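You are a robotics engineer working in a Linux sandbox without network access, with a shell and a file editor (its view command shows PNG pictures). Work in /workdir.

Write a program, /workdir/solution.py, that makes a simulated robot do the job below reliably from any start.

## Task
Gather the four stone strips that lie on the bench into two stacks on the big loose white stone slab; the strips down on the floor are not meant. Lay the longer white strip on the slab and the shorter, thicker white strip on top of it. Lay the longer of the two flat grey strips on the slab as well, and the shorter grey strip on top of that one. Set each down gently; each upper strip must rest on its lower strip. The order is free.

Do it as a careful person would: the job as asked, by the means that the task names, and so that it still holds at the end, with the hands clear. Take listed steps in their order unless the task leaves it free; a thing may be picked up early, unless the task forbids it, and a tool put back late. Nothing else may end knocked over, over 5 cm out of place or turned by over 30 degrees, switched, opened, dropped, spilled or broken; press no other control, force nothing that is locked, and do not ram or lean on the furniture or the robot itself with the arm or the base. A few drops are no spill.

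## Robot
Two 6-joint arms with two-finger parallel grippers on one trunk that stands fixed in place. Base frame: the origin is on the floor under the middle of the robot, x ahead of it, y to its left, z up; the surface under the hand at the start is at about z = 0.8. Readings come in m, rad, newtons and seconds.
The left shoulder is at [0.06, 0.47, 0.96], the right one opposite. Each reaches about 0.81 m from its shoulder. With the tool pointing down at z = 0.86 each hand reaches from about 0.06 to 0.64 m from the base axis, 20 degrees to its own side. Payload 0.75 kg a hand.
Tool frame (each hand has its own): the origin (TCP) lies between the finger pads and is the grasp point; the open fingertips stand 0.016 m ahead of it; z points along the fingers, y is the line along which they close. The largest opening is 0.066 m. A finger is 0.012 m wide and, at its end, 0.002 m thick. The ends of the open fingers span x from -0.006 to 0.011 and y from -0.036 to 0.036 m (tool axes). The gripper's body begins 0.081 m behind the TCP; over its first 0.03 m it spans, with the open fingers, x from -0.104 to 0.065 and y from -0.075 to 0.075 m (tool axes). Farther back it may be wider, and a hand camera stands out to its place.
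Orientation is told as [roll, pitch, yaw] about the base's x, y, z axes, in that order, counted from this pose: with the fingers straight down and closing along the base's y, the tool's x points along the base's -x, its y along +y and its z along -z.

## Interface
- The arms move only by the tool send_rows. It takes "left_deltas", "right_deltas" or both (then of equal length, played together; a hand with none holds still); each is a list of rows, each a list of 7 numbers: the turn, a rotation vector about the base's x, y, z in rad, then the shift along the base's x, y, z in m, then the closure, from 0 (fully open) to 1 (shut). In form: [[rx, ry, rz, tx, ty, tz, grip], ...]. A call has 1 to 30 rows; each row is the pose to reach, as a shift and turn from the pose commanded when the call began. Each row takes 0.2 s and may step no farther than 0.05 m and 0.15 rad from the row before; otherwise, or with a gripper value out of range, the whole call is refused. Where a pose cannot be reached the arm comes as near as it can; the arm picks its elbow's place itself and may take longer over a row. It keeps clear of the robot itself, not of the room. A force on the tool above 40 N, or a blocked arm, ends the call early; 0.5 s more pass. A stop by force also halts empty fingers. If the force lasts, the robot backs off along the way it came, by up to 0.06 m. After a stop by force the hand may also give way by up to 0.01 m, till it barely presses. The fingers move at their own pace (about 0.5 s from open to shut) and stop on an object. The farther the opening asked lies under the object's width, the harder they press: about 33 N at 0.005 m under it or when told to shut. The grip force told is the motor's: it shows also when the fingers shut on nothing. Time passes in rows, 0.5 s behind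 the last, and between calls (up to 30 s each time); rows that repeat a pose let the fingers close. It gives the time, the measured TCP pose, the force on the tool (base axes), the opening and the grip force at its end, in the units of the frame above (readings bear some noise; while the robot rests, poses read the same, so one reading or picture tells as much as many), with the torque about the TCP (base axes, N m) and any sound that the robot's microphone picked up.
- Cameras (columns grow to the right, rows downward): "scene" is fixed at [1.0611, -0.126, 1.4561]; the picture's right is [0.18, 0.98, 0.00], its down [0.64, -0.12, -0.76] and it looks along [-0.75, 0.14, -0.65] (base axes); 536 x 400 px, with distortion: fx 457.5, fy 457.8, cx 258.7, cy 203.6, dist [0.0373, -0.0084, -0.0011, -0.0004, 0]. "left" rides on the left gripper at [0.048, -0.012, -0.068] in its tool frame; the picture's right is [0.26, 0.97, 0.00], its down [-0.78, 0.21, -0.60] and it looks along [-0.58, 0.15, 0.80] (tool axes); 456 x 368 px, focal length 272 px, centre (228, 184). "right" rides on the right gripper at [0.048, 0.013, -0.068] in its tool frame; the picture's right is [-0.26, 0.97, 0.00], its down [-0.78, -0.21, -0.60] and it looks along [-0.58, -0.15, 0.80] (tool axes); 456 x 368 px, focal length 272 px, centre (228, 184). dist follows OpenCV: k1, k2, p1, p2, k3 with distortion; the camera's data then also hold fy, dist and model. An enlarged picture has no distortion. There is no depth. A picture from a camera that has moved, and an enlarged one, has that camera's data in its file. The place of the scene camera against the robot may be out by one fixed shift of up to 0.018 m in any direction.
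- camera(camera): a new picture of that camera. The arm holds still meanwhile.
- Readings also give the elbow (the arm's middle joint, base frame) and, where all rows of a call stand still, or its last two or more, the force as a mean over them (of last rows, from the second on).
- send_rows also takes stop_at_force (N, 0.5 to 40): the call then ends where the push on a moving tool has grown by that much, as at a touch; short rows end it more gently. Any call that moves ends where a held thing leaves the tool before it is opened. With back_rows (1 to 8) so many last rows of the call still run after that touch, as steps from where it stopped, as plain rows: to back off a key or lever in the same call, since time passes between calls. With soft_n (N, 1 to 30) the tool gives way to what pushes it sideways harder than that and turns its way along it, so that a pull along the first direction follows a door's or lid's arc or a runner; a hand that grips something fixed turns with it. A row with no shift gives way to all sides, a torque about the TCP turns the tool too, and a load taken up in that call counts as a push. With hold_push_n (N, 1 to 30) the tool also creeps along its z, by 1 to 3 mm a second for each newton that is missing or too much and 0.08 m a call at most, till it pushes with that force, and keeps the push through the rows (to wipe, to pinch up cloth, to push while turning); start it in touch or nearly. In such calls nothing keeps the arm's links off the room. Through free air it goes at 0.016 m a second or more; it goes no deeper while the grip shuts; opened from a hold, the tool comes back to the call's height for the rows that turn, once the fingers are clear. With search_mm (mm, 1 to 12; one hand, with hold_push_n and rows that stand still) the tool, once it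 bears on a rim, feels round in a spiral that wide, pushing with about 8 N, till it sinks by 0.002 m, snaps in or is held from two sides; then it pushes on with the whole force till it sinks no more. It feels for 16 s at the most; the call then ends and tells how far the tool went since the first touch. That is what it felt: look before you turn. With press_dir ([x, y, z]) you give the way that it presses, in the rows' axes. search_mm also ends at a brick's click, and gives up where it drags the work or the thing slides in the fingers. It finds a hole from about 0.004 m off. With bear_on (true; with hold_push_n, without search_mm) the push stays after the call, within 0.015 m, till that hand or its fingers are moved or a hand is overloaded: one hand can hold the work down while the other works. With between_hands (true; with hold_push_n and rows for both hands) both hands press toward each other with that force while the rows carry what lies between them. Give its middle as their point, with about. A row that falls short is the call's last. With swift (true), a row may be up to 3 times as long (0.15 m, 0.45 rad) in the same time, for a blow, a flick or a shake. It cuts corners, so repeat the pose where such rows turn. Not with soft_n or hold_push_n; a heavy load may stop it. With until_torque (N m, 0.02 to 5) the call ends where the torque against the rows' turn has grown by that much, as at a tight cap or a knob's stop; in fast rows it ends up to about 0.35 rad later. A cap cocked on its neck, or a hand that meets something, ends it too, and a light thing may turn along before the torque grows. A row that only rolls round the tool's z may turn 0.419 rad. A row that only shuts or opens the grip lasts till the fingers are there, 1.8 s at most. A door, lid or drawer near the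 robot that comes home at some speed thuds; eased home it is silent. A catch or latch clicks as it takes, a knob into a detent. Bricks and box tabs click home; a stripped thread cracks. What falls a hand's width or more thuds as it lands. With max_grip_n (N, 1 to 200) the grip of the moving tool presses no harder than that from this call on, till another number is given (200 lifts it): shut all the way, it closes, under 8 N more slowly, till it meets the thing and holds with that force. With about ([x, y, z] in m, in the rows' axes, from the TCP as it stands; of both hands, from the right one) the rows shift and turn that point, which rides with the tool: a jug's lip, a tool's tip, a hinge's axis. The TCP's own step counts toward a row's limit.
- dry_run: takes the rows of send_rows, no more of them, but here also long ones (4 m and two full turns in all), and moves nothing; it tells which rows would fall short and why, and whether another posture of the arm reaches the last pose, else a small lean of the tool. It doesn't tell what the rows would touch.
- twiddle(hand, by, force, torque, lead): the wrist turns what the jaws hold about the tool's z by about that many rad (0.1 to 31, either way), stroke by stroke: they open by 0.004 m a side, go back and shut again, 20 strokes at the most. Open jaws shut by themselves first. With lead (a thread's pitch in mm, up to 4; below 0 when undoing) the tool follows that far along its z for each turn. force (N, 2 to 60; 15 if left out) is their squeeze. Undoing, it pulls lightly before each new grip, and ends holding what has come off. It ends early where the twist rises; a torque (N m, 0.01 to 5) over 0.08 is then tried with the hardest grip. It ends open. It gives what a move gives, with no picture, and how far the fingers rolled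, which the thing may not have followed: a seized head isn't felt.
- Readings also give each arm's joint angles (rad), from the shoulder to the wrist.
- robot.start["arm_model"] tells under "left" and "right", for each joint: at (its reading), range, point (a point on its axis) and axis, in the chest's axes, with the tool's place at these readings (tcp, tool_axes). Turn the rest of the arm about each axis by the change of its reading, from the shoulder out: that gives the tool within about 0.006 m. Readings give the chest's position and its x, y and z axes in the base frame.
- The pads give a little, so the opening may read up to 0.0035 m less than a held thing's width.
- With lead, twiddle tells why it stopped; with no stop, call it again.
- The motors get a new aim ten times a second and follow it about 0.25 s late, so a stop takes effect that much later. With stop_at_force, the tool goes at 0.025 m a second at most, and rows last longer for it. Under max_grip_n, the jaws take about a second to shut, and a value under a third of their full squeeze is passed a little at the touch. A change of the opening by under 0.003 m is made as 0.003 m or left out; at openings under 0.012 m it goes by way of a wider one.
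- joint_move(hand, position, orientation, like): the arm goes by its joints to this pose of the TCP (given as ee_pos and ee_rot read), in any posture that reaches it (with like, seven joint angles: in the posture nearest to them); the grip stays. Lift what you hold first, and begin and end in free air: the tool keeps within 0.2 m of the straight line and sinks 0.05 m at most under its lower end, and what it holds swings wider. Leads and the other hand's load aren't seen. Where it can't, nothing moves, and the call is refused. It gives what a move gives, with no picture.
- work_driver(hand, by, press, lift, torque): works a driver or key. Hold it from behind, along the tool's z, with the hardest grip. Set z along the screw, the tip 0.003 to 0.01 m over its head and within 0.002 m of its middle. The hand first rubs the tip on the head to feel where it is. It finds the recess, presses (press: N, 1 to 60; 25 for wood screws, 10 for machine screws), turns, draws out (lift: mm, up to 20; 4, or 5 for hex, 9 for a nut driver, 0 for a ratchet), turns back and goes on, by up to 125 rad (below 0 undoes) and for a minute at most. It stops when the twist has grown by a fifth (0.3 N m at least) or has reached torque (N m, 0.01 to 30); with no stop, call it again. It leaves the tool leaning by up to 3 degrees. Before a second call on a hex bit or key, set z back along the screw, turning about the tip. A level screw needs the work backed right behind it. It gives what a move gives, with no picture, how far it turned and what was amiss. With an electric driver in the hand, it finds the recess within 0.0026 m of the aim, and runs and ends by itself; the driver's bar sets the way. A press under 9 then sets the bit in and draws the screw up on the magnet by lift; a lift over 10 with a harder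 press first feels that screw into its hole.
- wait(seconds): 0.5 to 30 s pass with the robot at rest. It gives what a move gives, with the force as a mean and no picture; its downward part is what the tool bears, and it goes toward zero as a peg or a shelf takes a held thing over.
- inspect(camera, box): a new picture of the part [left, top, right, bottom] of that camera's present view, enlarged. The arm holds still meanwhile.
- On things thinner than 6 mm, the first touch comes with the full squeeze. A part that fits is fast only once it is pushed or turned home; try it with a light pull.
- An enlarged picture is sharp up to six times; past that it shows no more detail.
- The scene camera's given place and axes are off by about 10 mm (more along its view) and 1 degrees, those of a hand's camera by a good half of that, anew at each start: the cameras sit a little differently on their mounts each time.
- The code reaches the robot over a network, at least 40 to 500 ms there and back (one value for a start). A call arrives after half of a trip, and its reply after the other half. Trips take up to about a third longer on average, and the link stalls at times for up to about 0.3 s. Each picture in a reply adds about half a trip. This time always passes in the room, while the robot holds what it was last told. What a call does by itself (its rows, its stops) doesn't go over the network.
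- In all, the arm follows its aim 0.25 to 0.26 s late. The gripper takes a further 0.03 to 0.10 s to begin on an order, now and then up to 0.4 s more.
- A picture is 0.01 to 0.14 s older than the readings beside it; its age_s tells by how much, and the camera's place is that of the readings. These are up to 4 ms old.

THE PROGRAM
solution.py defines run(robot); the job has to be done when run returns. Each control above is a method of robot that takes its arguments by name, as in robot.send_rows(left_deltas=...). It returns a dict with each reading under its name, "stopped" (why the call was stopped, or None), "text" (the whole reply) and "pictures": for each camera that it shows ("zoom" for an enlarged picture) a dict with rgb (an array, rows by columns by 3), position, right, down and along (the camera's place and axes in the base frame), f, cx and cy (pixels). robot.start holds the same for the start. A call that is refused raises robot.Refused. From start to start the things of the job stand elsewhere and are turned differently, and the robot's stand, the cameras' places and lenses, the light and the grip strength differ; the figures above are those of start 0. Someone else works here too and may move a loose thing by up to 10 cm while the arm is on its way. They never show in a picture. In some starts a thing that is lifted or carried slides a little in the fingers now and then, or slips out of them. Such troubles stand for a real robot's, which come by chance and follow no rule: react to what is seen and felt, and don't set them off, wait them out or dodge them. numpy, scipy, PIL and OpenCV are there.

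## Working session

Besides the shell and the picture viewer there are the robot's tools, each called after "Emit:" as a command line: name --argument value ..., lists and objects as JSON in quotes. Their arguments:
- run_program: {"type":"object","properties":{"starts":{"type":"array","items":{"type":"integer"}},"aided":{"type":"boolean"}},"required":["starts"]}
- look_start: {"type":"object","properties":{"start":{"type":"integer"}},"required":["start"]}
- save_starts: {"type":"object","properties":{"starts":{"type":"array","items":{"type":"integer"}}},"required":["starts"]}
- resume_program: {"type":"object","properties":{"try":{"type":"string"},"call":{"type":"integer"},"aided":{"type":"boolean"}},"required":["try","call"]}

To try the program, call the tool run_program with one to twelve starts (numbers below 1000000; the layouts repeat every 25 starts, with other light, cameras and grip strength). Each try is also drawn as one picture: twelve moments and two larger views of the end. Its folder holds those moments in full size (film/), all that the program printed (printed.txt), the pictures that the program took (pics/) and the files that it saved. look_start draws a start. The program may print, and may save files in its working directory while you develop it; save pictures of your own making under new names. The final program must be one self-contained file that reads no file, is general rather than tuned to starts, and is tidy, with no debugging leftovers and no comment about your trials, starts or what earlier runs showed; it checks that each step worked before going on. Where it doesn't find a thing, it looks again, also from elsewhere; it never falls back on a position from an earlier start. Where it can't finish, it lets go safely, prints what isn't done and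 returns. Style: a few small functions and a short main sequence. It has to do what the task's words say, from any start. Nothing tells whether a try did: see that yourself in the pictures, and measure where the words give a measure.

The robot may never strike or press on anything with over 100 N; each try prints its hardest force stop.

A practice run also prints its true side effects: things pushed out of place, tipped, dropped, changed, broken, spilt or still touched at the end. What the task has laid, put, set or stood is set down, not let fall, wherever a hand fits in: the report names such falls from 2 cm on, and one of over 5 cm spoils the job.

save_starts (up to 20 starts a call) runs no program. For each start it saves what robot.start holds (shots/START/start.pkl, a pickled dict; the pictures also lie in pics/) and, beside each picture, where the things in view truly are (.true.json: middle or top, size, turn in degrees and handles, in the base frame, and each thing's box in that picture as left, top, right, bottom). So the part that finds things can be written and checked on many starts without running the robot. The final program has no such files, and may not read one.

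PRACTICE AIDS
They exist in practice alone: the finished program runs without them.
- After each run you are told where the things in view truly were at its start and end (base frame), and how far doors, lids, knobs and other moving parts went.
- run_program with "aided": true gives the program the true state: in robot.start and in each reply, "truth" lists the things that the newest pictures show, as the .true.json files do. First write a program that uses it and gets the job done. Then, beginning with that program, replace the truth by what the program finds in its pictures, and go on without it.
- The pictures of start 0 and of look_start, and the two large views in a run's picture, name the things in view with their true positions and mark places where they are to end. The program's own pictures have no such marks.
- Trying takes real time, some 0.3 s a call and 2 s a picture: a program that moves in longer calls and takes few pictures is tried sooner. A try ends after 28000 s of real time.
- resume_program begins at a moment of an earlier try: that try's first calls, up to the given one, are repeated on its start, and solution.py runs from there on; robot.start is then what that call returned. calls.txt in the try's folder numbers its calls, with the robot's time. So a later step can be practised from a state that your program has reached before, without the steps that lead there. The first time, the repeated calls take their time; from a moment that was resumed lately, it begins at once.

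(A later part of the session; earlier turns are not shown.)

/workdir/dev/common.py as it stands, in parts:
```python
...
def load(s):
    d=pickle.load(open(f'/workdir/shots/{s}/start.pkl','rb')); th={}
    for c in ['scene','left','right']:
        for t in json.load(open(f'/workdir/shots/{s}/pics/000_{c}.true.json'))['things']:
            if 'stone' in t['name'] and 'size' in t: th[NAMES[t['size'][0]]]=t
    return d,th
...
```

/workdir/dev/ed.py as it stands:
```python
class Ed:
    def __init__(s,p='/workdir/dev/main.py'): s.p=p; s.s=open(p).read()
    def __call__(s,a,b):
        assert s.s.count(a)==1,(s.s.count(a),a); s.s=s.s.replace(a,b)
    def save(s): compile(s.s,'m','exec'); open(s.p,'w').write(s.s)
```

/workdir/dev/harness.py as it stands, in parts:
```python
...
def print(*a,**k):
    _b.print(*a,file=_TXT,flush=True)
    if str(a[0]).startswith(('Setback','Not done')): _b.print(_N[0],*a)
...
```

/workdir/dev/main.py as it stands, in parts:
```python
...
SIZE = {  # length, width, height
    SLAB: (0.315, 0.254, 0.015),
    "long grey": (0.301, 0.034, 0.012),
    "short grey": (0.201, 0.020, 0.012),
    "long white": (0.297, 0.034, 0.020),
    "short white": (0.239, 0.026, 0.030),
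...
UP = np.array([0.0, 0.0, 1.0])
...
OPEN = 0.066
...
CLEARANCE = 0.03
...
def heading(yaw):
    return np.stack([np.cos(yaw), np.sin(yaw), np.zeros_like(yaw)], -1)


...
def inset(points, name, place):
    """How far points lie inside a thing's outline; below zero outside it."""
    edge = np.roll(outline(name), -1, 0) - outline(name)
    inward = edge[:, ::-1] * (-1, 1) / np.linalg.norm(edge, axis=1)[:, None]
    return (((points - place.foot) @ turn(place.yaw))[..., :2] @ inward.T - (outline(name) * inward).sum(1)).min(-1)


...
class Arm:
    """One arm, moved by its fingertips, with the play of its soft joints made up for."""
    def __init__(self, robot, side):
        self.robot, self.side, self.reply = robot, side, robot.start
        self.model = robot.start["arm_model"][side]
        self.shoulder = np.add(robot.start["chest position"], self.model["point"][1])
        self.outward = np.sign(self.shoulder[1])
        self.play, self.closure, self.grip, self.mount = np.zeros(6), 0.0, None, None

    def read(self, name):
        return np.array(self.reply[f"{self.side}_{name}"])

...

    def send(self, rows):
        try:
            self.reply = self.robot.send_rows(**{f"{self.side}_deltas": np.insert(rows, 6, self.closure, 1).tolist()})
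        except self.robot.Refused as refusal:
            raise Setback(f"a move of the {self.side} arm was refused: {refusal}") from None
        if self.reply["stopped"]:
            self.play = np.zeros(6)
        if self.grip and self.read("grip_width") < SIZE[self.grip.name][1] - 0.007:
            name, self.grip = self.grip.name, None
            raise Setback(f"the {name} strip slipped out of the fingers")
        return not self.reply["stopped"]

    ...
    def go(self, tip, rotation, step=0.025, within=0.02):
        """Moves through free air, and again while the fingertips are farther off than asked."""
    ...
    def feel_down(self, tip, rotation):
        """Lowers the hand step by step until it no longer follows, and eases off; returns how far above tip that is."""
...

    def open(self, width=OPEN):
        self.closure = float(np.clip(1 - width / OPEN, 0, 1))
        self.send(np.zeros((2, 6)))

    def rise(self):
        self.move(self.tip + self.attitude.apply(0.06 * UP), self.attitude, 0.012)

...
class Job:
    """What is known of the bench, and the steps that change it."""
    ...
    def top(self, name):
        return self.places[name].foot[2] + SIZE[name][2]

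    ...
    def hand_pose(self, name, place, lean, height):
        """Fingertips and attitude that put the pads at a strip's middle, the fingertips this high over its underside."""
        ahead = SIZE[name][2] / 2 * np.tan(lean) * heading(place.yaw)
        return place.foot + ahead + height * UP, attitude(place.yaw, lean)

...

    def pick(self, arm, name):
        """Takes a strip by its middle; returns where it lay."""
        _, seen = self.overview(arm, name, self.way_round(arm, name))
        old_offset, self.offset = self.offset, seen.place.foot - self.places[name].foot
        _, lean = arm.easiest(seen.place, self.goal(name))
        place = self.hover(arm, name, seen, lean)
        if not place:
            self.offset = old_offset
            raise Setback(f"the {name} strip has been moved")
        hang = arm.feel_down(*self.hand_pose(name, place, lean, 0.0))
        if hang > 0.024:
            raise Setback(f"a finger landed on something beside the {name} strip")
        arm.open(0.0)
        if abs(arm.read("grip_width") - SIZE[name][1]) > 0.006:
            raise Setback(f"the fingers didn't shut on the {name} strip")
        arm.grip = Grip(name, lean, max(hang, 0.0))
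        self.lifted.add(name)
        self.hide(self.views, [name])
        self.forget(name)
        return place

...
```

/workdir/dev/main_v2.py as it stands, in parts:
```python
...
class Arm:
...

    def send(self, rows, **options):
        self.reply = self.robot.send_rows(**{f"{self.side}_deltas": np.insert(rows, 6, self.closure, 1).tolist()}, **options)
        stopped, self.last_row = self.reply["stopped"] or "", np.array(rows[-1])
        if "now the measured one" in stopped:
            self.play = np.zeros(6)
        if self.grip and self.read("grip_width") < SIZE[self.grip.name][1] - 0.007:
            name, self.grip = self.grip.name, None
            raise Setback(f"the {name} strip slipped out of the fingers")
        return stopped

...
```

```bash
cd /workdir/dev; python - <<'E'
from ed import Ed
rep=Ed()
rep('''    def send(self, rows):
        try:
            self.reply = self.robot.send_rows(**{f"{self.side}_deltas": np.insert(rows, 6, self.closure, 1).tolist()})''','''    def send(self, rows, **options):
        try:
            self.reply = self.robot.send_rows(**{f"{self.side}_deltas": np.insert(rows, 6, self.closure, 1).tolist()}, **options)''')
rep('''    def pick(self, arm, name):
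''','''    def drag_free(self, arm, name, place, lean):
        """If a strip lies close beside something, draws it away from that with a fingertip on its top."""
        foot, yaw = self.places[name]
        sides = np.outer((1, -1), heading(yaw + np.pi / 2))
        beside = [thing for thing in self.places if thing != name and self.top(thing) > foot[2] + 0.005]
        gaps = -np.max([inset(foot + SIZE[name][1] / 2 * sides, thing, self.places[thing]) for thing in beside] + [(-1, -1)], 0)
        if gaps.min() < 0.025:
            away = sides[gaps.argmax()]
            tip, rotation = self.hand_pose(name, place, lean, SIZE[name][2])
            arm.rise()
            if abs(arm.tap(tip - 0.002 * away, rotation)) < 0.008:
                arm.send(np.outer(np.r_[[0] * 8, np.linspace(0, 0.03, 12)], np.r_[0, 0, 0, away]), hold_push_n=10, press_dir=[0, 0, -1])
            arm.rise()

    def pick(self, arm, name):
''')
rep('''        if hang > 0.024:
''','''        if hang > SIZE[name][2] - 0.006:
            self.drag_free(arm, name, place, lean)
''')
rep('''    def open(self, width=OPEN):
''','''    def tap(self, tip, rotation):
        """Shuts the empty fingers and feels down with them; returns how far above tip they meet something."""
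        self.open(0.0)
        self.go(tip + CLEARANCE * UP, rotation, within=0.005)
        return self.feel_down(tip, rotation)

    def open(self, width=OPEN):
''')
rep('''        arm.open(0.0)
        arm.go(tip + CLEARANCE * UP, rotation, within=0.005)
        gap = arm.feel_down(tip, rotation)
''','''        gap = arm.tap(tip, rotation)
''')
rep.save()
import pickle,json,numpy as np
st=pickle.load(open('../shots/0/start.pkl','rb'))
m=json.dumps(st['arm_model'],default=lambda a:np.asarray(a).tolist())
open('resume.py','w').write(f'''
# ---- practice only: begins from a moment of an earlier try
import json as _json
_run2=run
def run(robot):
    class R:
        Refused=robot.Refused
        def __getattr__(s,n): return getattr(robot,n)
    r=R(); r.start=dict(robot.start); r.start.update(robot.camera(camera='scene')); r.start.setdefault('arm_model',_json.loads({m!r})); r.start.setdefault('chest position',[0,0,.96])
    _run2(r)
_send=Arm.send
def _sd(s,rows,**k):
    a=s.tip; r=_send(s,rows,**k)
    if k: print(_N[0],'SEND',k,'moved',(s.tip-a)*1e3,'F',s.read('contact_force'),s.reply['stopped'],s.reply['text'][:300].replace('\\n',' | '))
    return r
Arm.send=_sd
''')
E
(cat main.py harness.py resume.py; cat <<'E'
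_adv=Job.advance
def _a(s,n):
    if sum(s.tries.values())>=3 or s.laid: raise KeyboardInterrupt
    _adv(s,n)
Job.advance=_a
_run3=run
def run(robot):
    try: _run3(robot)
    except KeyboardInterrupt: pass
E
) > ../solution.py
```

```text
(no output)
```

Emit:
resume_program --try "011_start29" --call 37 --aided true

```text
start 29: the program ran to its end; ended at 204 s after 83 calls; force stops 0; side effects: none; picture: runs/018_start29/film.png
truly, at the start (base frame, m): stone strip middle [0.37, 0.153, 0.81], turned 2.0 degrees; white stone slab middle [0.37, -0.035, 0.807], turned 178.0 degrees; stone strip middle [0.374, 0.395, 0.815], turned 21.0 degrees; broken stone strip middle [0.432, -0.218, 0.806], turned 4.0 degrees; broken stone strip middle [0.392, -0.369, 0.806], turned 44.0 degrees; spanner middle [0.665, 0.15, 0.804], turned 94.0 degrees; rubber stamp middle [0.45, -0.49, 0.839], turned 90.0 degrees; bench scale tare button middle [0.734, 0.095, 0.819], slid to -0.0 (shut 0.0, open 0.002); ink pad middle [0.59, -0.46, 0.808], turned 90.0 degrees; marble offcut middle [0.751, -0.023, 0.805], turned 64.0 degrees; spray bottle middle [0.78, 0.34, 0.935], turned -100.0 degrees; batch card middle [0.72, -0.15, 0.801], turned 90.0 degrees; finished tile middle [0.59, 0.51, 0.805], turned 91.0 degrees
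truly, at the end (base frame, m): stone strip middle [0.37, 0.153, 0.81], turned 2.0 degrees; white stone slab middle [0.37, -0.035, 0.807], turned 178.0 degrees; stone strip middle [0.374, 0.395, 0.815], turned 21.0 degrees; broken stone strip middle [0.361, -0.089, 0.821], turned 24.0 degrees; broken stone strip middle [0.392, -0.369, 0.806], turned 44.0 degrees; rubber stamp middle [0.45, -0.49, 0.839], turned 90.0 degrees
truly, parts that move: bench scale tare button slides from 0 (shut) to 2 (open) mm: -0 at the start, -0 to -0 on the way, -0 at the end
35 Setback: a finger landed on something beside the long grey strip.
```

```bash
cd /workdir/runs; grep -v "^      \(slab\|long\|short\)" 018_start29/log.txt | cut -c1-330 | head -50
```

```text
7 SURVEY {'slab': [0.52], 'long white': [0.52, 0.21, 0.52], 'short white': [0.14, 0.19, 0.49], 'long grey': [0.41, 0.43, 0.24], 'short grey': [0.17, 0.46, 0.2]} checked set()
=== PICK long grey
  8 right pick.overview.go             tip [ 0.2228 -0.2183  0.911 ] yaw -1.1 err [-9.  5. -6.] [-3.5 -3.3 -4. ] F [2.8 0.2 5.5] w 0.0656 
   fit#13 pick.overview.locate ['long grey'] [ 0.4065 -0.1894  0.8   ] yaw -4.3 score 0.44/0.95 tilt [-0.3 -1.4] 0.3s
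 12 right pick.hover.go                tip [ 0.4013 -0.1944  0.8321] yaw -4.1 err [-4. 10.  3.] [-5.2 -5.  -4.9] F [-12.7  -8.8  -0.4] w 0.0576 
 13 right pick.hover.go                tip [ 0.4078 -0.1895  0.8362] yaw -4.1 err [2. 2. 4.] [ 1.2 -0.1 -0.8] F [-12.  -10.6   0.3] w 0.0576 
   fit#14 pick.hover.locate ['long grey'] [ 0.4081 -0.1811  0.8   ] yaw -4.2 score 0.30/0.63 tilt [ 0.  -2.2] 0.2s
   CHANGE long grey 0.0 call 16
 17 right pick.hover.go                tip [ 0.4083 -0.1802  0.8361] yaw -4.6 err [-2.  5. -6.] [ 0.2  1.  -0.9] F [-11.9 -11.3  -0.3] w 0.0576 
   fit#15 pick.hover.locate ['long grey'] [ 0.4115 -0.1818  0.8   ] yaw -4.0 score 0.30/0.65 tilt [-0.1 -1.9] 0.1s
   CHANGE long grey 0.0 call 20
 21 right pick.feel_down               tip [ 0.4109 -0.1825  0.8237] yaw -4.3 err [-4.  3. -5.] [-0.6 -0.7 -2.5] F [1.5 0.9 5.5] w 0.0576 
 22 right pick.feel_down               tip [ 0.4115 -0.1836  0.8156] yaw -3.7 err [-1.  0.  6.] [ 0.  -1.8  1.4] F [-0.1  1.8 11.1] w 0.0573 
 23 right pick.feel_down               tip [ 0.4117 -0.1831  0.8153] yaw -3.6 err [-0. -1.  7.] [ 0.2 -1.3  5.9] F [-4.4 -6.5 20.3] w 0.0563 
 25 right pick.drag_free.rise          tip [ 0.4127 -0.1791  0.8731] yaw -3.9 err [ 0.  5. -5.] [ 1.2  4.1 -2.4] F [-1.7 -0.2 -8.6] w 0.0576 
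 27 right pick.drag_free.tap.go        tip [ 0.412  -0.1788  0.8428] yaw -4.1 err [ 5. -3. -2.] [0.4 1.  0.8] F [3.6 2.7 5.7] w 0.0 
 28 right pick.drag_free.tap.feel_down tip [ 0.411  -0.1787  0.8328] yaw -4.1 err [11. -3. -2.] [-0.6  1.1  0. ] F [2.8 2.7 5.4] w 0.0 
 29 right pick.drag_free.tap.feel_down tip [ 0.4116 -0.1797  0.8223] yaw -4.4 err [ 0.  3. -7.] [ 0.   0.2 -2.2] F [-8.9 -6.1  4.3] w 0.0 
 30 right pick.drag_free.tap.feel_down tip [ 0.4121 -0.1801  0.8159] yaw -3.8 err [-0. -0.  4.] [ 0.6 -0.3 -2.3] F [2.6 3.1 5.3] w 0.0 
 31 right pick.drag_free.tap.feel_down tip [ 0.4122 -0.1801  0.8117] yaw -3.8 err [-0. -2.  4.] [ 0.7 -0.3 -1.2] F [3.2 1.6 8.3] w 0.0 
 32 right pick.drag_free.tap.feel_down tip [ 0.4124 -0.1801  0.8116] yaw -4.1 err [ 1. -7. -2.] [ 0.9 -0.3  2.9] F [ 6.5  4.7 15.6] w 0.0 
      TRUTH long grey [0.408, -0.201, 0.806] 2.0 tilt 0 [0.8, 0.812]
34 SEND {'hold_push_n': 10, 'press_dir': [0, 0, -1]} moved [ -0.8829 -16.7415   0.1715] F [ 9.7 15.4 14.9] None t: 123.0 | left_ee_pos: [0.2303, 0.3021, 1.0557] | left_ee_rot: [-0.009, -0.01, 0.0] | left_contact_force: [0.3, -0.3, 0.2] | left_moment: [-0.01, 0.01, 0.0] | left_grip_width: 0.0659 | left_grasp_force: 0.0 | left_joi
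 35 right pick.drag_free.rise          tip [ 0.411  -0.2088  0.8643] yaw -4.3 err [-24.  18.  -7.] [  0.9 -10.5  -7.5] F [-1.7  0.  -9.6] w 0.0 
Setback: a finger landed on something beside the long grey strip.
 37 right withdraw.rise                tip [ 0.4108 -0.2089  0.9244] yaw -4.3 err [-5.  6.  0.] [-0.6 -0.4 -2.1] F [-0.4  0.1 -9.1] w 0.0198 
 39 right withdraw.go                  tip [ 0.2314 -0.3022  1.0355] yaw 0.0 err [ 2. -7.  0.] [ 1.4 -2.2  5.5] F [8.4 7.  4.7] w 0.0659 
42 SURVEY {'slab': [0.51], 'long white': [0.52, 0.12, 0.52], 'short white': [0.17, 0.18, 0.49], 'long grey': [0.39, 0.4, 0.25], 'short grey': [0.17, 0.46, 0.2]} checked set()
=== PICK long grey
 43 right pick.overview.go             tip [ 0.2313 -0.2161  0.9117] yaw 1.9 err [-15.  16.   2.] [-4.2 -3.6 -3.3] F [-5.1 -8.5  0.3] w 0.0659 
   fit#29 pick.overview.locate ['long grey'] [ 0.4096 -0.2061  0.8   ] yaw -1.6 score 0.44/1.00 tilt [ 0.4 -1.1] 0.3s
 47 right pick.hover.go                tip [ 0.4065 -0.2095  0.8316] yaw -1.5 err [-5.  5.  1.] [-3.1 -3.4 -5.4] F [-11.9  -9.    0.2] w 0.0579 
 48 right pick.hover.go                tip [ 0.411  -0.2075  0.8359] yaw -1.8 err [-4.  7. -4.] [ 1.4 -1.4 -1.1] F [-11.   -8.6   0.4] w 0.0579 
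   fit#30 pick.hover.locate ['long grey'] [ 0.4114 -0.1979  0.8   ] yaw -1.7 score 0.28/0.63 tilt [ 0.4 -1.9] 0.2s
   CHANGE long grey 0.0 call 51
 52 right pick.hover.go                tip [ 0.4113 -0.1991  0.8361] yaw -1.7 err [-2.  7.  1.] [-0.1 -1.3 -0.9] F [-11.6  -9.4   0.4] w 0.0579 
   fit#31 pick.hover.locate ['long grey'] [ 0.4098 -0.1977  0.8   ] yaw -1.7 score 0.28/0.63 tilt [ 0.3 -1.9] 0.2s
   CHANGE long grey 0.0 call 55
 56 right pick.feel_down               tip [ 0.4084 -0.1982  0.8246] yaw -1.7 err [-7. 12. -0.] [-1.4 -0.5 -1.6] F [1.6 0.6 5.6] w 0.0579 
 57 right pick.feel_down               tip [ 0.4087 -0.1984  0.8124] yaw -1.8 err [-3.  2. -1.] [-1.1 -0.7 -2.4] F [2.4 0.7 6. ] w 0.0579 
 58 right pick.feel_down               tip [ 0.4096 -0.1966  0.8044] yaw -1.3 err [ 2. -2.  7.] [-0.2  1.1 -3. ] F [3.  1.9 5.3] w 0.0579 
 59 right pick.feel_down               tip [ 0.4111 -0.1975  0.8014] yaw -1.8 err [ 2. -5. -1.] [ 1.3  0.2 -0. ] F [1.3 1.3 7.2] w 0.0576 
 60 right pick.feel_down               tip [ 0.4113 -0.1979  0.8001] yaw -1.9 err [  5. -10.  -3.] [ 1.5 -0.2  1.7] F [ 7.6  4.7 15. ] w 0.0573 
    grip Grip(name='long grey', lean=np.float64(0.0), hang=np.float64(0.00017119247213037703)) offset [0.0135 0.029  0.    ] mount [-0.0073  0.0005  0.0038]
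      TRUTH long grey [0.407, -0.201, 0.845] 2.0 tilt 2 [0.837, 0.853]
 63 right carry.go                     tip [ 0.4085 -0.1973  0.8389] yaw -1.6 err [-12.   9.   2.] [-1.3  0.4 -6.2] F [  0.8  -1.1 -13.1] w 0.0336 
      TRUTH long grey [0.392, -0.164, 0.854] 2.0 tilt 1 [0.847, 0.861]
 64 right carry.go                     tip [ 0.3935 -0.1601  0.8483] yaw -1.8 err [-2. -7. -2.] [0.1 0.  3.1] F [-13.  -11.9  -3.2] w 0.0336 
      TRUTH long grey [0.374, -0.126, 0.85] 13.0 tilt 1 [0.842, 0.857]
 65 right carry.go                     tip [ 0.3754 -0.1214  0.8432] yaw 9.4 err [ 1.  7. -4.] [-1.5  1.2 -1.9] F [-11.5 -13.4  -3.5] w 0.0336 
```

```bash
cd /workdir/dev; sed -i 's/np.linspace(0, 0.03, 12)/np.linspace(0, 0.04, 12)/' main.py; cat >> harness.py <<'E'
_send=Arm.send
def _sd(s,rows,**k):
    a=s.tip; r=_send(s,rows,**k)
    if k: print(_N[0],'SEND',k,'moved',(s.tip-a)*1e3,'F',s.read('contact_force'),s.reply['stopped'])
    return r
Arm.send=_sd
E
python - <<'E'
s=open('resume.py').read(); open('resume.py','w').write(s[:s.index('_send=Arm.send')])
E
cp main.py main_v7.py; cat main.py harness.py > ../solution.py
```

```text
(no output)
```

Emit:
run_program --starts '[150,151,152,153,154,155,156,157,158,159,160,161]' --aided true

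```text
start 150: the program ran to its end; ended at 855 s after 513 calls; force stops 12, the hardest at 40 N; side effects: none; picture: runs/019_start150/film.png
truly, at the start (base frame, m): stone strip middle [0.441, 0.219, 0.81], turned 6.0 degrees; white stone slab middle [0.444, -0.022, 0.807], turned 169.0 degrees; stone strip middle [0.522, 0.31, 0.815], turned 7.0 degrees; broken stone strip middle [0.466, -0.249, 0.806], turned 10.0 degrees; broken stone strip middle [0.394, -0.345, 0.806], turned -177.0 degrees; spanner middle [0.665, 0.15, 0.804], turned 94.0 degrees; rubber stamp middle [0.45, -0.49, 0.839], turned 90.0 degrees; bench scale tare button middle [0.734, 0.095, 0.819], slid to -0.0 (shut 0.0, open 0.002)
truly, at the end (base frame, m): stone strip middle [0.425, 0.036, 0.825], turned 7.0 degrees; white stone slab middle [0.445, -0.023, 0.807], turned 169.0 degrees; stone strip middle [0.522, 0.31, 0.815], turned 7.0 degrees; broken stone strip middle [0.413, -0.095, 0.821], turned 6.0 degrees; broken stone strip middle [0.418, -0.09, 0.833], turned -174.0 degrees; rubber stamp middle [0.45, -0.49, 0.839], turned 90.0 degrees
truly, parts that move: bench scale tare button slides from 0 (shut) to 2 (open) mm: -0 at the start, -0 to -0 on the way, -0 at the end
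32 Setback: the long grey strip slipped out of the fingers.
168 Setback: the left arm was stopped on its way.
198 Setback: the left arm was stopped on its way.
230 Setback: the left arm was stopped on its way.
261 Setback: the left arm was stopped on its way.
292 Setback: the left arm was stopped on its way.
323 Setback: the left arm was stopped on its way.
353 Setback: the left arm was stopped on its way.
381 Setback: the left arm was stopped on its way.
411 Setback: the left arm was stopped on its way.
442 Setback: the left arm was stopped on its way.
470 Setback: the left arm was stopped on its way.
503 Setback: the left arm was stopped on its way.
513 Not done: the long white strip doesn't rest on the slab.
513 Not done: the short white strip doesn't rest on the long white strip.

start 151: the program ran to its end; ended at 388 s after 209 calls; force stops 0; side effects: none; picture: runs/019_start151/film.png
truly, at the start (base frame, m): stone strip middle [0.4, 0.25, 0.81], turned -180.0 degrees; white stone slab middle [0.383, 0.016, 0.807], turned 158.0 degrees; stone strip middle [0.286, 0.4, 0.815], turned -77.0 degrees; broken stone strip middle [0.476, -0.242, 0.806], turned -7.0 degrees; broken stone strip middle [0.346, -0.397, 0.806], turned 14.0 degrees; spanner middle [0.615, 0.15, 0.804], turned 94.0 degrees; batch card middle [0.67, -0.15, 0.801], turned 90.0 degrees; bench scale tare button middle [0.684, 0.095, 0.819], slid to -0.0 (shut 0.0, open 0.002); rubber stamp middle [0.4, -0.49, 0.839], turned 90.0 degrees; marble offcut middle [0.701, -0.023, 0.805], turned 64.0 degrees
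truly, at the end (base frame, m): stone strip middle [0.386, 0.066, 0.825], turned -179.0 degrees; white stone slab middle [0.383, 0.016, 0.807], turned 158.0 degrees; stone strip middle [0.387, 0.065, 0.85], turned 0.0 degrees; broken stone strip middle [0.366, -0.022, 0.821], turned 4.0 degrees; broken stone strip middle [0.367, -0.023, 0.833], turned 4.0 degrees; rubber stamp middle [0.4, -0.49, 0.839], turned 90.0 degrees; ink pad middle [0.54, -0.46, 0.808], turned 90.0 degrees
truly, parts that move: bench scale tare button slides from 0 (shut) to 2 (open) mm: -0 at the start, -0 to -0 on the way, -0 at the end

start 152: the program ran to its end; ended at 786 s after 502 calls; force stops 0; side effects: none; picture: runs/019_start152/film.png
truly, at the start (base frame, m): stone strip middle [0.477, 0.264, 0.81], turned 177.0 degrees; white stone slab middle [0.401, 0.015, 0.807], turned 177.0 degrees; stone strip middle [0.322, 0.449, 0.815], turned -81.0 degrees; broken stone strip middle [0.452, -0.193, 0.806], turned 5.0 degrees; broken stone strip middle [0.537, -0.294, 0.806], turned 160.0 degrees; rubber stamp middle [0.45, -0.44, 0.839], turned 90.0 degrees; batch card middle [0.72, -0.1, 0.801], turned 90.0 degrees
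truly, at the end (base frame, m): stone strip middle [0.389, 0.059, 0.825], turned -166.0 degrees; white stone slab middle [0.401, 0.015, 0.807], turned 177.0 degrees; stone strip middle [0.392, 0.058, 0.85], turned -167.0 degrees; broken stone strip middle [0.378, -0.047, 0.821], turned 17.0 degrees; broken stone strip middle [0.375, -0.046, 0.833], turned -164.0 degrees; rubber stamp middle [0.45, -0.44, 0.839], turned 90.0 degrees
truly, parts that move: bench scale tare button slides from 0 (shut) to 2 (open) mm: -0 at the start, -0 to -0 on the way, -0 at the end
30 Setback: the long grey strip slipped out of the fingers.
60 Setback: the long grey strip slipped out of the fingers.
92 Setback: a finger landed on something beside the long grey strip.
126 Setback: a finger landed on something beside the long grey strip.
160 Setback: a finger landed on something beside the long grey strip.
192 Setback: a finger landed on something beside the long grey strip.
226 Setback: a finger landed on something beside the long grey strip.
263 Setback: a finger landed on something beside the long grey strip.
389 Setback: the long white strip slipped out of the fingers.

start 153: the program ran to its end; ended at 448 s after 250 calls; force stops 0; side effects: none; picture: runs/019_start153/film.png
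truly, at the start (base frame, m): stone strip middle [0.457, 0.245, 0.81], turned 173.0 degrees; white stone slab middle [0.39, 0.0, 0.807], turned -21.0 degrees; stone strip middle [0.465, 0.451, 0.815], turned -87.0 degrees; broken stone strip middle [0.421, -0.225, 0.806], turned -175.0 degrees; broken stone strip middle [0.493, -0.312, 0.806], turned -176.0 degrees; spanner middle [0.665, 0.15, 0.804], turned 94.0 degrees; rubber stamp middle [0.45, -0.49, 0.839], turned 90.0 degrees
truly, at the end (base frame, m): stone strip middle [0.371, 0.058, 0.825], turned -175.0 degrees; white stone slab middle [0.39, 0.0, 0.807], turned -21.0 degrees; stone strip middle [0.375, 0.06, 0.85], turned -175.0 degrees; broken stone strip middle [0.372, -0.024, 0.821], turned -177.0 degrees; broken stone strip middle [0.371, -0.023, 0.833], turned -177.0 degrees; rubber stamp middle [0.45, -0.49, 0.839], turned 90.0 degrees
truly, parts that move: bench scale tare button slides from 0 (shut) to 2 (open) mm: -0 at the start, -0 to -0 on the way, -0 at the end
173 Setback: the short white strip slipped out of the fingers.

start 154: the program ran to its end; ended at 410 s after 230 calls; force stops 0; side effects: none; picture: runs/019_start154/film.png
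truly, at the start (base frame, m): stone strip middle [0.37, 0.153, 0.81], turned 2.0 degrees; white stone slab middle [0.37, -0.035, 0.807], turned 178.0 degrees; stone strip middle [0.374, 0.395, 0.815], turned 21.0 degrees; broken stone strip middle [0.432, -0.218, 0.806], turned 4.0 degrees; broken stone strip middle [0.392, -0.369, 0.806], turned 44.0 degrees; spanner middle [0.665, 0.15, 0.804], turned 94.0 degrees; rubber stamp middle [0.45, -0.49, 0.839], turned 90.0 degrees
truly, at the end (base frame, m): stone strip middle [0.357, 0.02, 0.825], turned 15.0 degrees; white stone slab middle [0.37, -0.035, 0.807], turned 178.0 degrees; stone strip middle [0.358, 0.022, 0.85], turned 16.0 degrees; broken stone strip middle [0.357, -0.089, 0.821], turned 25.0 degrees; broken stone strip middle [0.359, -0.089, 0.833], turned 26.0 degrees; rubber stamp middle [0.45, -0.49, 0.839], turned 90.0 degrees
truly, parts that move: bench scale tare button slides from 0 (shut) to 2 (open) mm: -0 at the start, -0 to -0 on the way, -0 at the end
119 Setback: the long white strip has been moved.

start 155: the program ran to its end; ended at 308 s after 210 calls; force stops 0; side effects: none; picture: runs/019_start155/film.png
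truly, at the start (base frame, m): stone strip middle [0.474, 0.258, 0.81], turned -2.0 degrees; white stone slab middle [0.394, 0.015, 0.807], turned -166.0 degrees; stone strip middle [0.384, 0.442, 0.815], turned -162.0 degrees; broken stone strip middle [0.45, -0.21, 0.806], turned -180.0 degrees; broken stone strip middle [0.561, -0.31, 0.806], turned 158.0 degrees; batch card middle [0.72, -0.15, 0.801], turned 90.0 degrees; rubber stamp middle [0.45, -0.49, 0.839], turned 90.0 degrees; spanner middle [0.665, 0.15, 0.804], turned 94.0 degrees; ink pad middle [0.59, -0.46, 0.808], turned 90.0 degrees; marble offcut middle [0.751, -0.023, 0.805], turned 64.0 degrees; finished tile middle [0.59, 0.51, 0.805], turned 91.0 degrees; bench scale tare button middle [0.734, 0.095, 0.819], slid to -0.0 (shut 0.0, open 0.002)
truly, at the end (base frame, m): stone strip middle [0.366, 0.063, 0.825], turned 32.0 degrees; white stone slab middle [0.394, 0.015, 0.807], turned -166.0 degrees; stone strip middle [0.373, 0.065, 0.85], turned -147.0 degrees; broken stone strip middle [0.389, -0.051, 0.821], turned -140.0 degrees; broken stone strip middle [0.384, -0.055, 0.833], turned -140.0 degrees; rubber stamp middle [0.45, -0.49, 0.839], turned 90.0 degrees
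truly, parts that move: bench scale tare button slides from 0 (shut) to 2 (open) mm: -0 at the start, -0 to -0 on the way, -0 at the end

start 156: the program ran to its end; ended at 421 s after 257 calls; force stops 0; side effects: none; picture: runs/019_start156/film.png
truly, at the start (base frame, m): stone strip middle [0.415, 0.336, 0.81], turned -6.0 degrees; white stone slab middle [0.441, 0.057, 0.807], turned 11.0 degrees; stone strip middle [0.381, 0.414, 0.815], turned 172.0 degrees; broken stone strip middle [0.413, -0.212, 0.806], turned 2.0 degrees; broken stone strip middle [0.45, -0.26, 0.806], turned -180.0 degrees; rubber stamp middle [0.45, -0.44, 0.839], turned 90.0 degrees; spanner middle [0.665, 0.2, 0.804], turned 94.0 degrees
truly, at the end (base frame, m): stone strip middle [0.433, 0.097, 0.825], turned 35.0 degrees; white stone slab middle [0.441, 0.057, 0.807], turned 11.0 degrees; stone strip middle [0.436, 0.092, 0.85], turned -145.0 degrees; broken stone strip middle [0.416, -0.022, 0.821], turned 37.0 degrees; broken stone strip middle [0.415, -0.021, 0.833], turned -143.0 degrees; rubber stamp middle [0.45, -0.44, 0.839], turned 90.0 degrees
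truly, parts that move: bench scale tare button slides from 0 (shut) to 2 (open) mm: -0 at the start, -0 to -0 on the way, -0 at the end

start 157: the program ran to its end; ended at 1403 s after 833 calls; force stops 0; side effects: none; picture: runs/019_start157/film.png
truly, at the start (base frame, m): stone strip middle [0.382, 0.296, 0.81], turned -174.0 degrees; white stone slab middle [0.356, 0.064, 0.807], turned 81.0 degrees; stone strip middle [0.343, 0.475, 0.815], turned -148.0 degrees; broken stone strip middle [0.499, -0.172, 0.806], turned -10.0 degrees; broken stone strip middle [0.361, -0.363, 0.806], turned -60.0 degrees; spanner middle [0.665, 0.2, 0.804], turned 94.0 degrees; rubber stamp middle [0.45, -0.44, 0.839], turned 90.0 degrees; bench scale tare button middle [0.734, 0.145, 0.819], slid to -0.0 (shut 0.0, open 0.002); spray bottle trigger middle [0.786, 0.426, 1.025], turned to -0.0 degrees (shut 0.0, open 20.0); spray bottle middle [0.78, 0.39, 0.935], turned -100.0 degrees; finished tile middle [0.59, 0.56, 0.805], turned 91.0 degrees; batch card middle [0.72, -0.1, 0.801], turned 90.0 degrees; ink pad middle [0.59, -0.41, 0.808], turned 90.0 degrees
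truly, at the end (base frame, m): stone strip middle [0.351, 0.137, 0.825], turned 129.0 degrees; white stone slab middle [0.356, 0.064, 0.807], turned 81.0 degrees; stone strip middle [0.343, 0.475, 0.815], turned -148.0 degrees; broken stone strip middle [0.348, 0.009, 0.821], turned -51.0 degrees; broken stone strip middle [0.344, 0.017, 0.833], turned -50.0 degrees; rubber stamp middle [0.45, -0.44, 0.839], turned 90.0 degrees
truly, parts that move: bench scale tare button slides from 0 (shut) to 2 (open) mm: -0 at the start, -0 to -0 on the way, -0 at the end; spray bottle trigger turns from 0 (shut) to 20 (open) degrees: -0 at the start, -0 to -0 on the way, -0 at the end
219 Setback: a finger landed on something beside the long white strip.
276 Setback: a finger landed on something beside the long white strip.
333 Setback: a finger landed on something beside the long white strip.
389 Setback: a finger landed on something beside the long white strip.
446 Setback: a finger landed on something beside the long white strip.
503 Setback: a finger landed on something beside the long white strip.
560 Setback: a finger landed on something beside the long white strip.
618 Setback: a finger landed on something beside the long white strip.
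675 Setback: a finger landed on something beside the long white strip.
732 Setback: a finger landed on something beside the long white strip.
789 Setback: a finger landed on something beside the long white strip.
833 Not done: the long white strip doesn't rest on the slab.
833 Not done: the short white strip doesn't rest on the long white strip.

start 158: the program ran to its end; ended at 402 s after 252 calls; force stops 0; side effects: strip tipped; picture: runs/019_start158/film.png
truly, at the start (base frame, m): stone strip middle [0.492, 0.25, 0.81], turned 174.0 degrees; white stone slab middle [0.421, 0.04, 0.807], turned 7.0 degrees; stone strip middle [0.531, 0.345, 0.815], turned -14.0 degrees; broken stone strip middle [0.489, -0.192, 0.806], turned 9.0 degrees; broken stone strip middle [0.391, -0.343, 0.806], turned -41.0 degrees; spanner middle [0.715, 0.15, 0.804], turned 94.0 degrees
truly, at the end (base frame, m): stone strip middle [0.422, 0.103, 0.825], turned -152.0 degrees; white stone slab middle [0.421, 0.04, 0.807], turned 7.0 degrees; stone strip middle [0.431, 0.109, 0.848], turned 28.0 degrees; broken stone strip middle [0.398, -0.012, 0.821], turned 27.0 degrees; broken stone strip middle [0.408, -0.004, 0.833], turned 26.0 degrees; rubber stamp middle [0.5, -0.49, 0.839], turned 90.0 degrees
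truly, parts that move: bench scale tare button slides from 0 (shut) to 2 (open) mm: -0 at the start, -0 to -0 on the way, -0 at the end
183 Setback: the short white strip slipped out of the fingers.

start 159: the program ran to its end; ended at 493 s after 346 calls; force stops 0; side effects: none; picture: runs/019_start159/film.png
truly, at the start (base frame, m): stone strip middle [0.492, 0.289, 0.81], turned -177.0 degrees; white stone slab middle [0.388, 0.038, 0.807], turned 88.0 degrees; stone strip middle [0.413, 0.45, 0.815], turned 86.0 degrees; broken stone strip middle [0.53, -0.178, 0.806], turned -2.0 degrees; broken stone strip middle [0.339, -0.259, 0.806], turned -14.0 degrees; spanner middle [0.665, 0.15, 0.804], turned 94.0 degrees; batch card middle [0.72, -0.15, 0.801], turned 90.0 degrees; finished tile middle [0.59, 0.51, 0.805], turned 91.0 degrees; bench scale tare button middle [0.734, 0.095, 0.819], slid to -0.0 (shut 0.0, open 0.002)
truly, at the end (base frame, m): stone strip middle [0.373, 0.116, 0.825], turned 133.0 degrees; white stone slab middle [0.388, 0.038, 0.807], turned 88.0 degrees; stone strip middle [0.372, 0.118, 0.85], turned 133.0 degrees; broken stone strip middle [0.386, -0.023, 0.821], turned -40.0 degrees; broken stone strip middle [0.339, -0.259, 0.806], turned -14.0 degrees; rubber stamp middle [0.45, -0.49, 0.839], turned 90.0 degrees
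truly, parts that move: bench scale tare button slides from 0 (shut) to 2 (open) mm: -0 at the start, -0 to -0 on the way, -0 at the end
64 Setback: the short grey strip has been moved.
78 Setback: the short grey strip has been moved.
92 Setback: the short grey strip has been moved.
106 Setback: the short grey strip has been moved.
120 Setback: the short grey strip has been moved.
134 Setback: the short grey strip has been moved.
148 Setback: the short grey strip has been moved.
162 Setback: the short grey strip has been moved.
176 Setback: the short grey strip has been moved.
190 Setback: the short grey strip has been moved.
204 Setback: the short grey strip has been moved.
218 Setback: the short grey strip has been moved.
233 Setback: the long white strip has been moved.
346 Not done: the short grey strip doesn't rest on the long grey strip.

start 160: the program ran to its end; ended at 313 s after 209 calls; force stops 0; side effects: none; picture: runs/019_start160/film.png
truly, at the start (base frame, m): stone strip middle [0.503, 0.229, 0.81], turned -2.0 degrees; white stone slab middle [0.45, 0.017, 0.807], turned 5.0 degrees; stone strip middle [0.403, 0.349, 0.815], turned 161.0 degrees; broken stone strip middle [0.532, -0.216, 0.806], turned -170.0 degrees; broken stone strip middle [0.435, -0.305, 0.806], turned 166.0 degrees; spanner middle [0.715, 0.15, 0.804], turned 94.0 degrees
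truly, at the end (base frame, m): stone strip middle [0.443, 0.07, 0.825], turned 27.0 degrees; white stone slab middle [0.45, 0.017, 0.807], turned 5.0 degrees; stone strip middle [0.446, 0.069, 0.85], turned -154.0 degrees; broken stone strip middle [0.436, -0.038, 0.821], turned -152.0 degrees; broken stone strip middle [0.437, -0.037, 0.833], turned -152.0 degrees; rubber stamp middle [0.5, -0.49, 0.839], turned 90.0 degrees
truly, parts that move: bench scale tare button slides from 0 (shut) to 2 (open) mm: -0 at the start, -0 to -0 on the way, -0 at the end

start 161: the program ran to its end; ended at 465 s after 314 calls; force stops 2, the hardest at 61 N; side effects: none; picture: runs/019_start161/film.png
truly, at the start (base frame, m): stone strip middle [0.4, 0.25, 0.81], turned 180.0 degrees; white stone slab middle [0.404, -0.061, 0.807], turned 179.0 degrees; stone strip middle [0.303, 0.428, 0.815], turned -73.0 degrees; broken stone strip middle [0.363, -0.263, 0.806], turned 5.0 degrees; broken stone strip middle [0.331, -0.418, 0.806], turned -107.0 degrees; rubber stamp middle [0.4, -0.49, 0.839], turned 90.0 degrees; spanner middle [0.615, 0.15, 0.804], turned 94.0 degrees; ink pad middle [0.54, -0.46, 0.808], turned 90.0 degrees; batch card middle [0.67, -0.15, 0.801], turned 90.0 degrees; bench scale tare button middle [0.684, 0.095, 0.819], slid to -0.0 (shut 0.0, open 0.002); marble offcut middle [0.701, -0.023, 0.805], turned 64.0 degrees; tile crate middle [0.75, -0.37, 0.86], turned 90.0 degrees
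truly, at the end (base frame, m): stone strip middle [0.391, 0.011, 0.825], turned -168.0 degrees; white stone slab middle [0.404, -0.061, 0.807], turned 179.0 degrees; stone strip middle [0.392, 0.011, 0.85], turned 12.0 degrees; broken stone strip middle [0.371, -0.13, 0.821], turned 18.0 degrees; broken stone strip middle [0.371, -0.127, 0.833], turned -163.0 degrees; rubber stamp middle [0.4, -0.49, 0.839], turned 90.0 degrees; ink pad middle [0.54, -0.46, 0.808], turned 90.0 degrees
truly, parts that move: bench scale tare button slides from 0 (shut) to 2 (open) mm: -0 at the start, -0 to -0 on the way, -0 at the end; spray bottle trigger turns from 0 (shut) to 20 (open) degrees: -0 at the start, -0 to -0 on the way, -0 at the end
121 Setback: the long white strip slipped out of the fingers.
156 Setback: the left arm was stopped on its way.
224 Setback: the short white strip slipped out of the fingers.
247 Setback: the fingers didn't shut on the short white strip.
```

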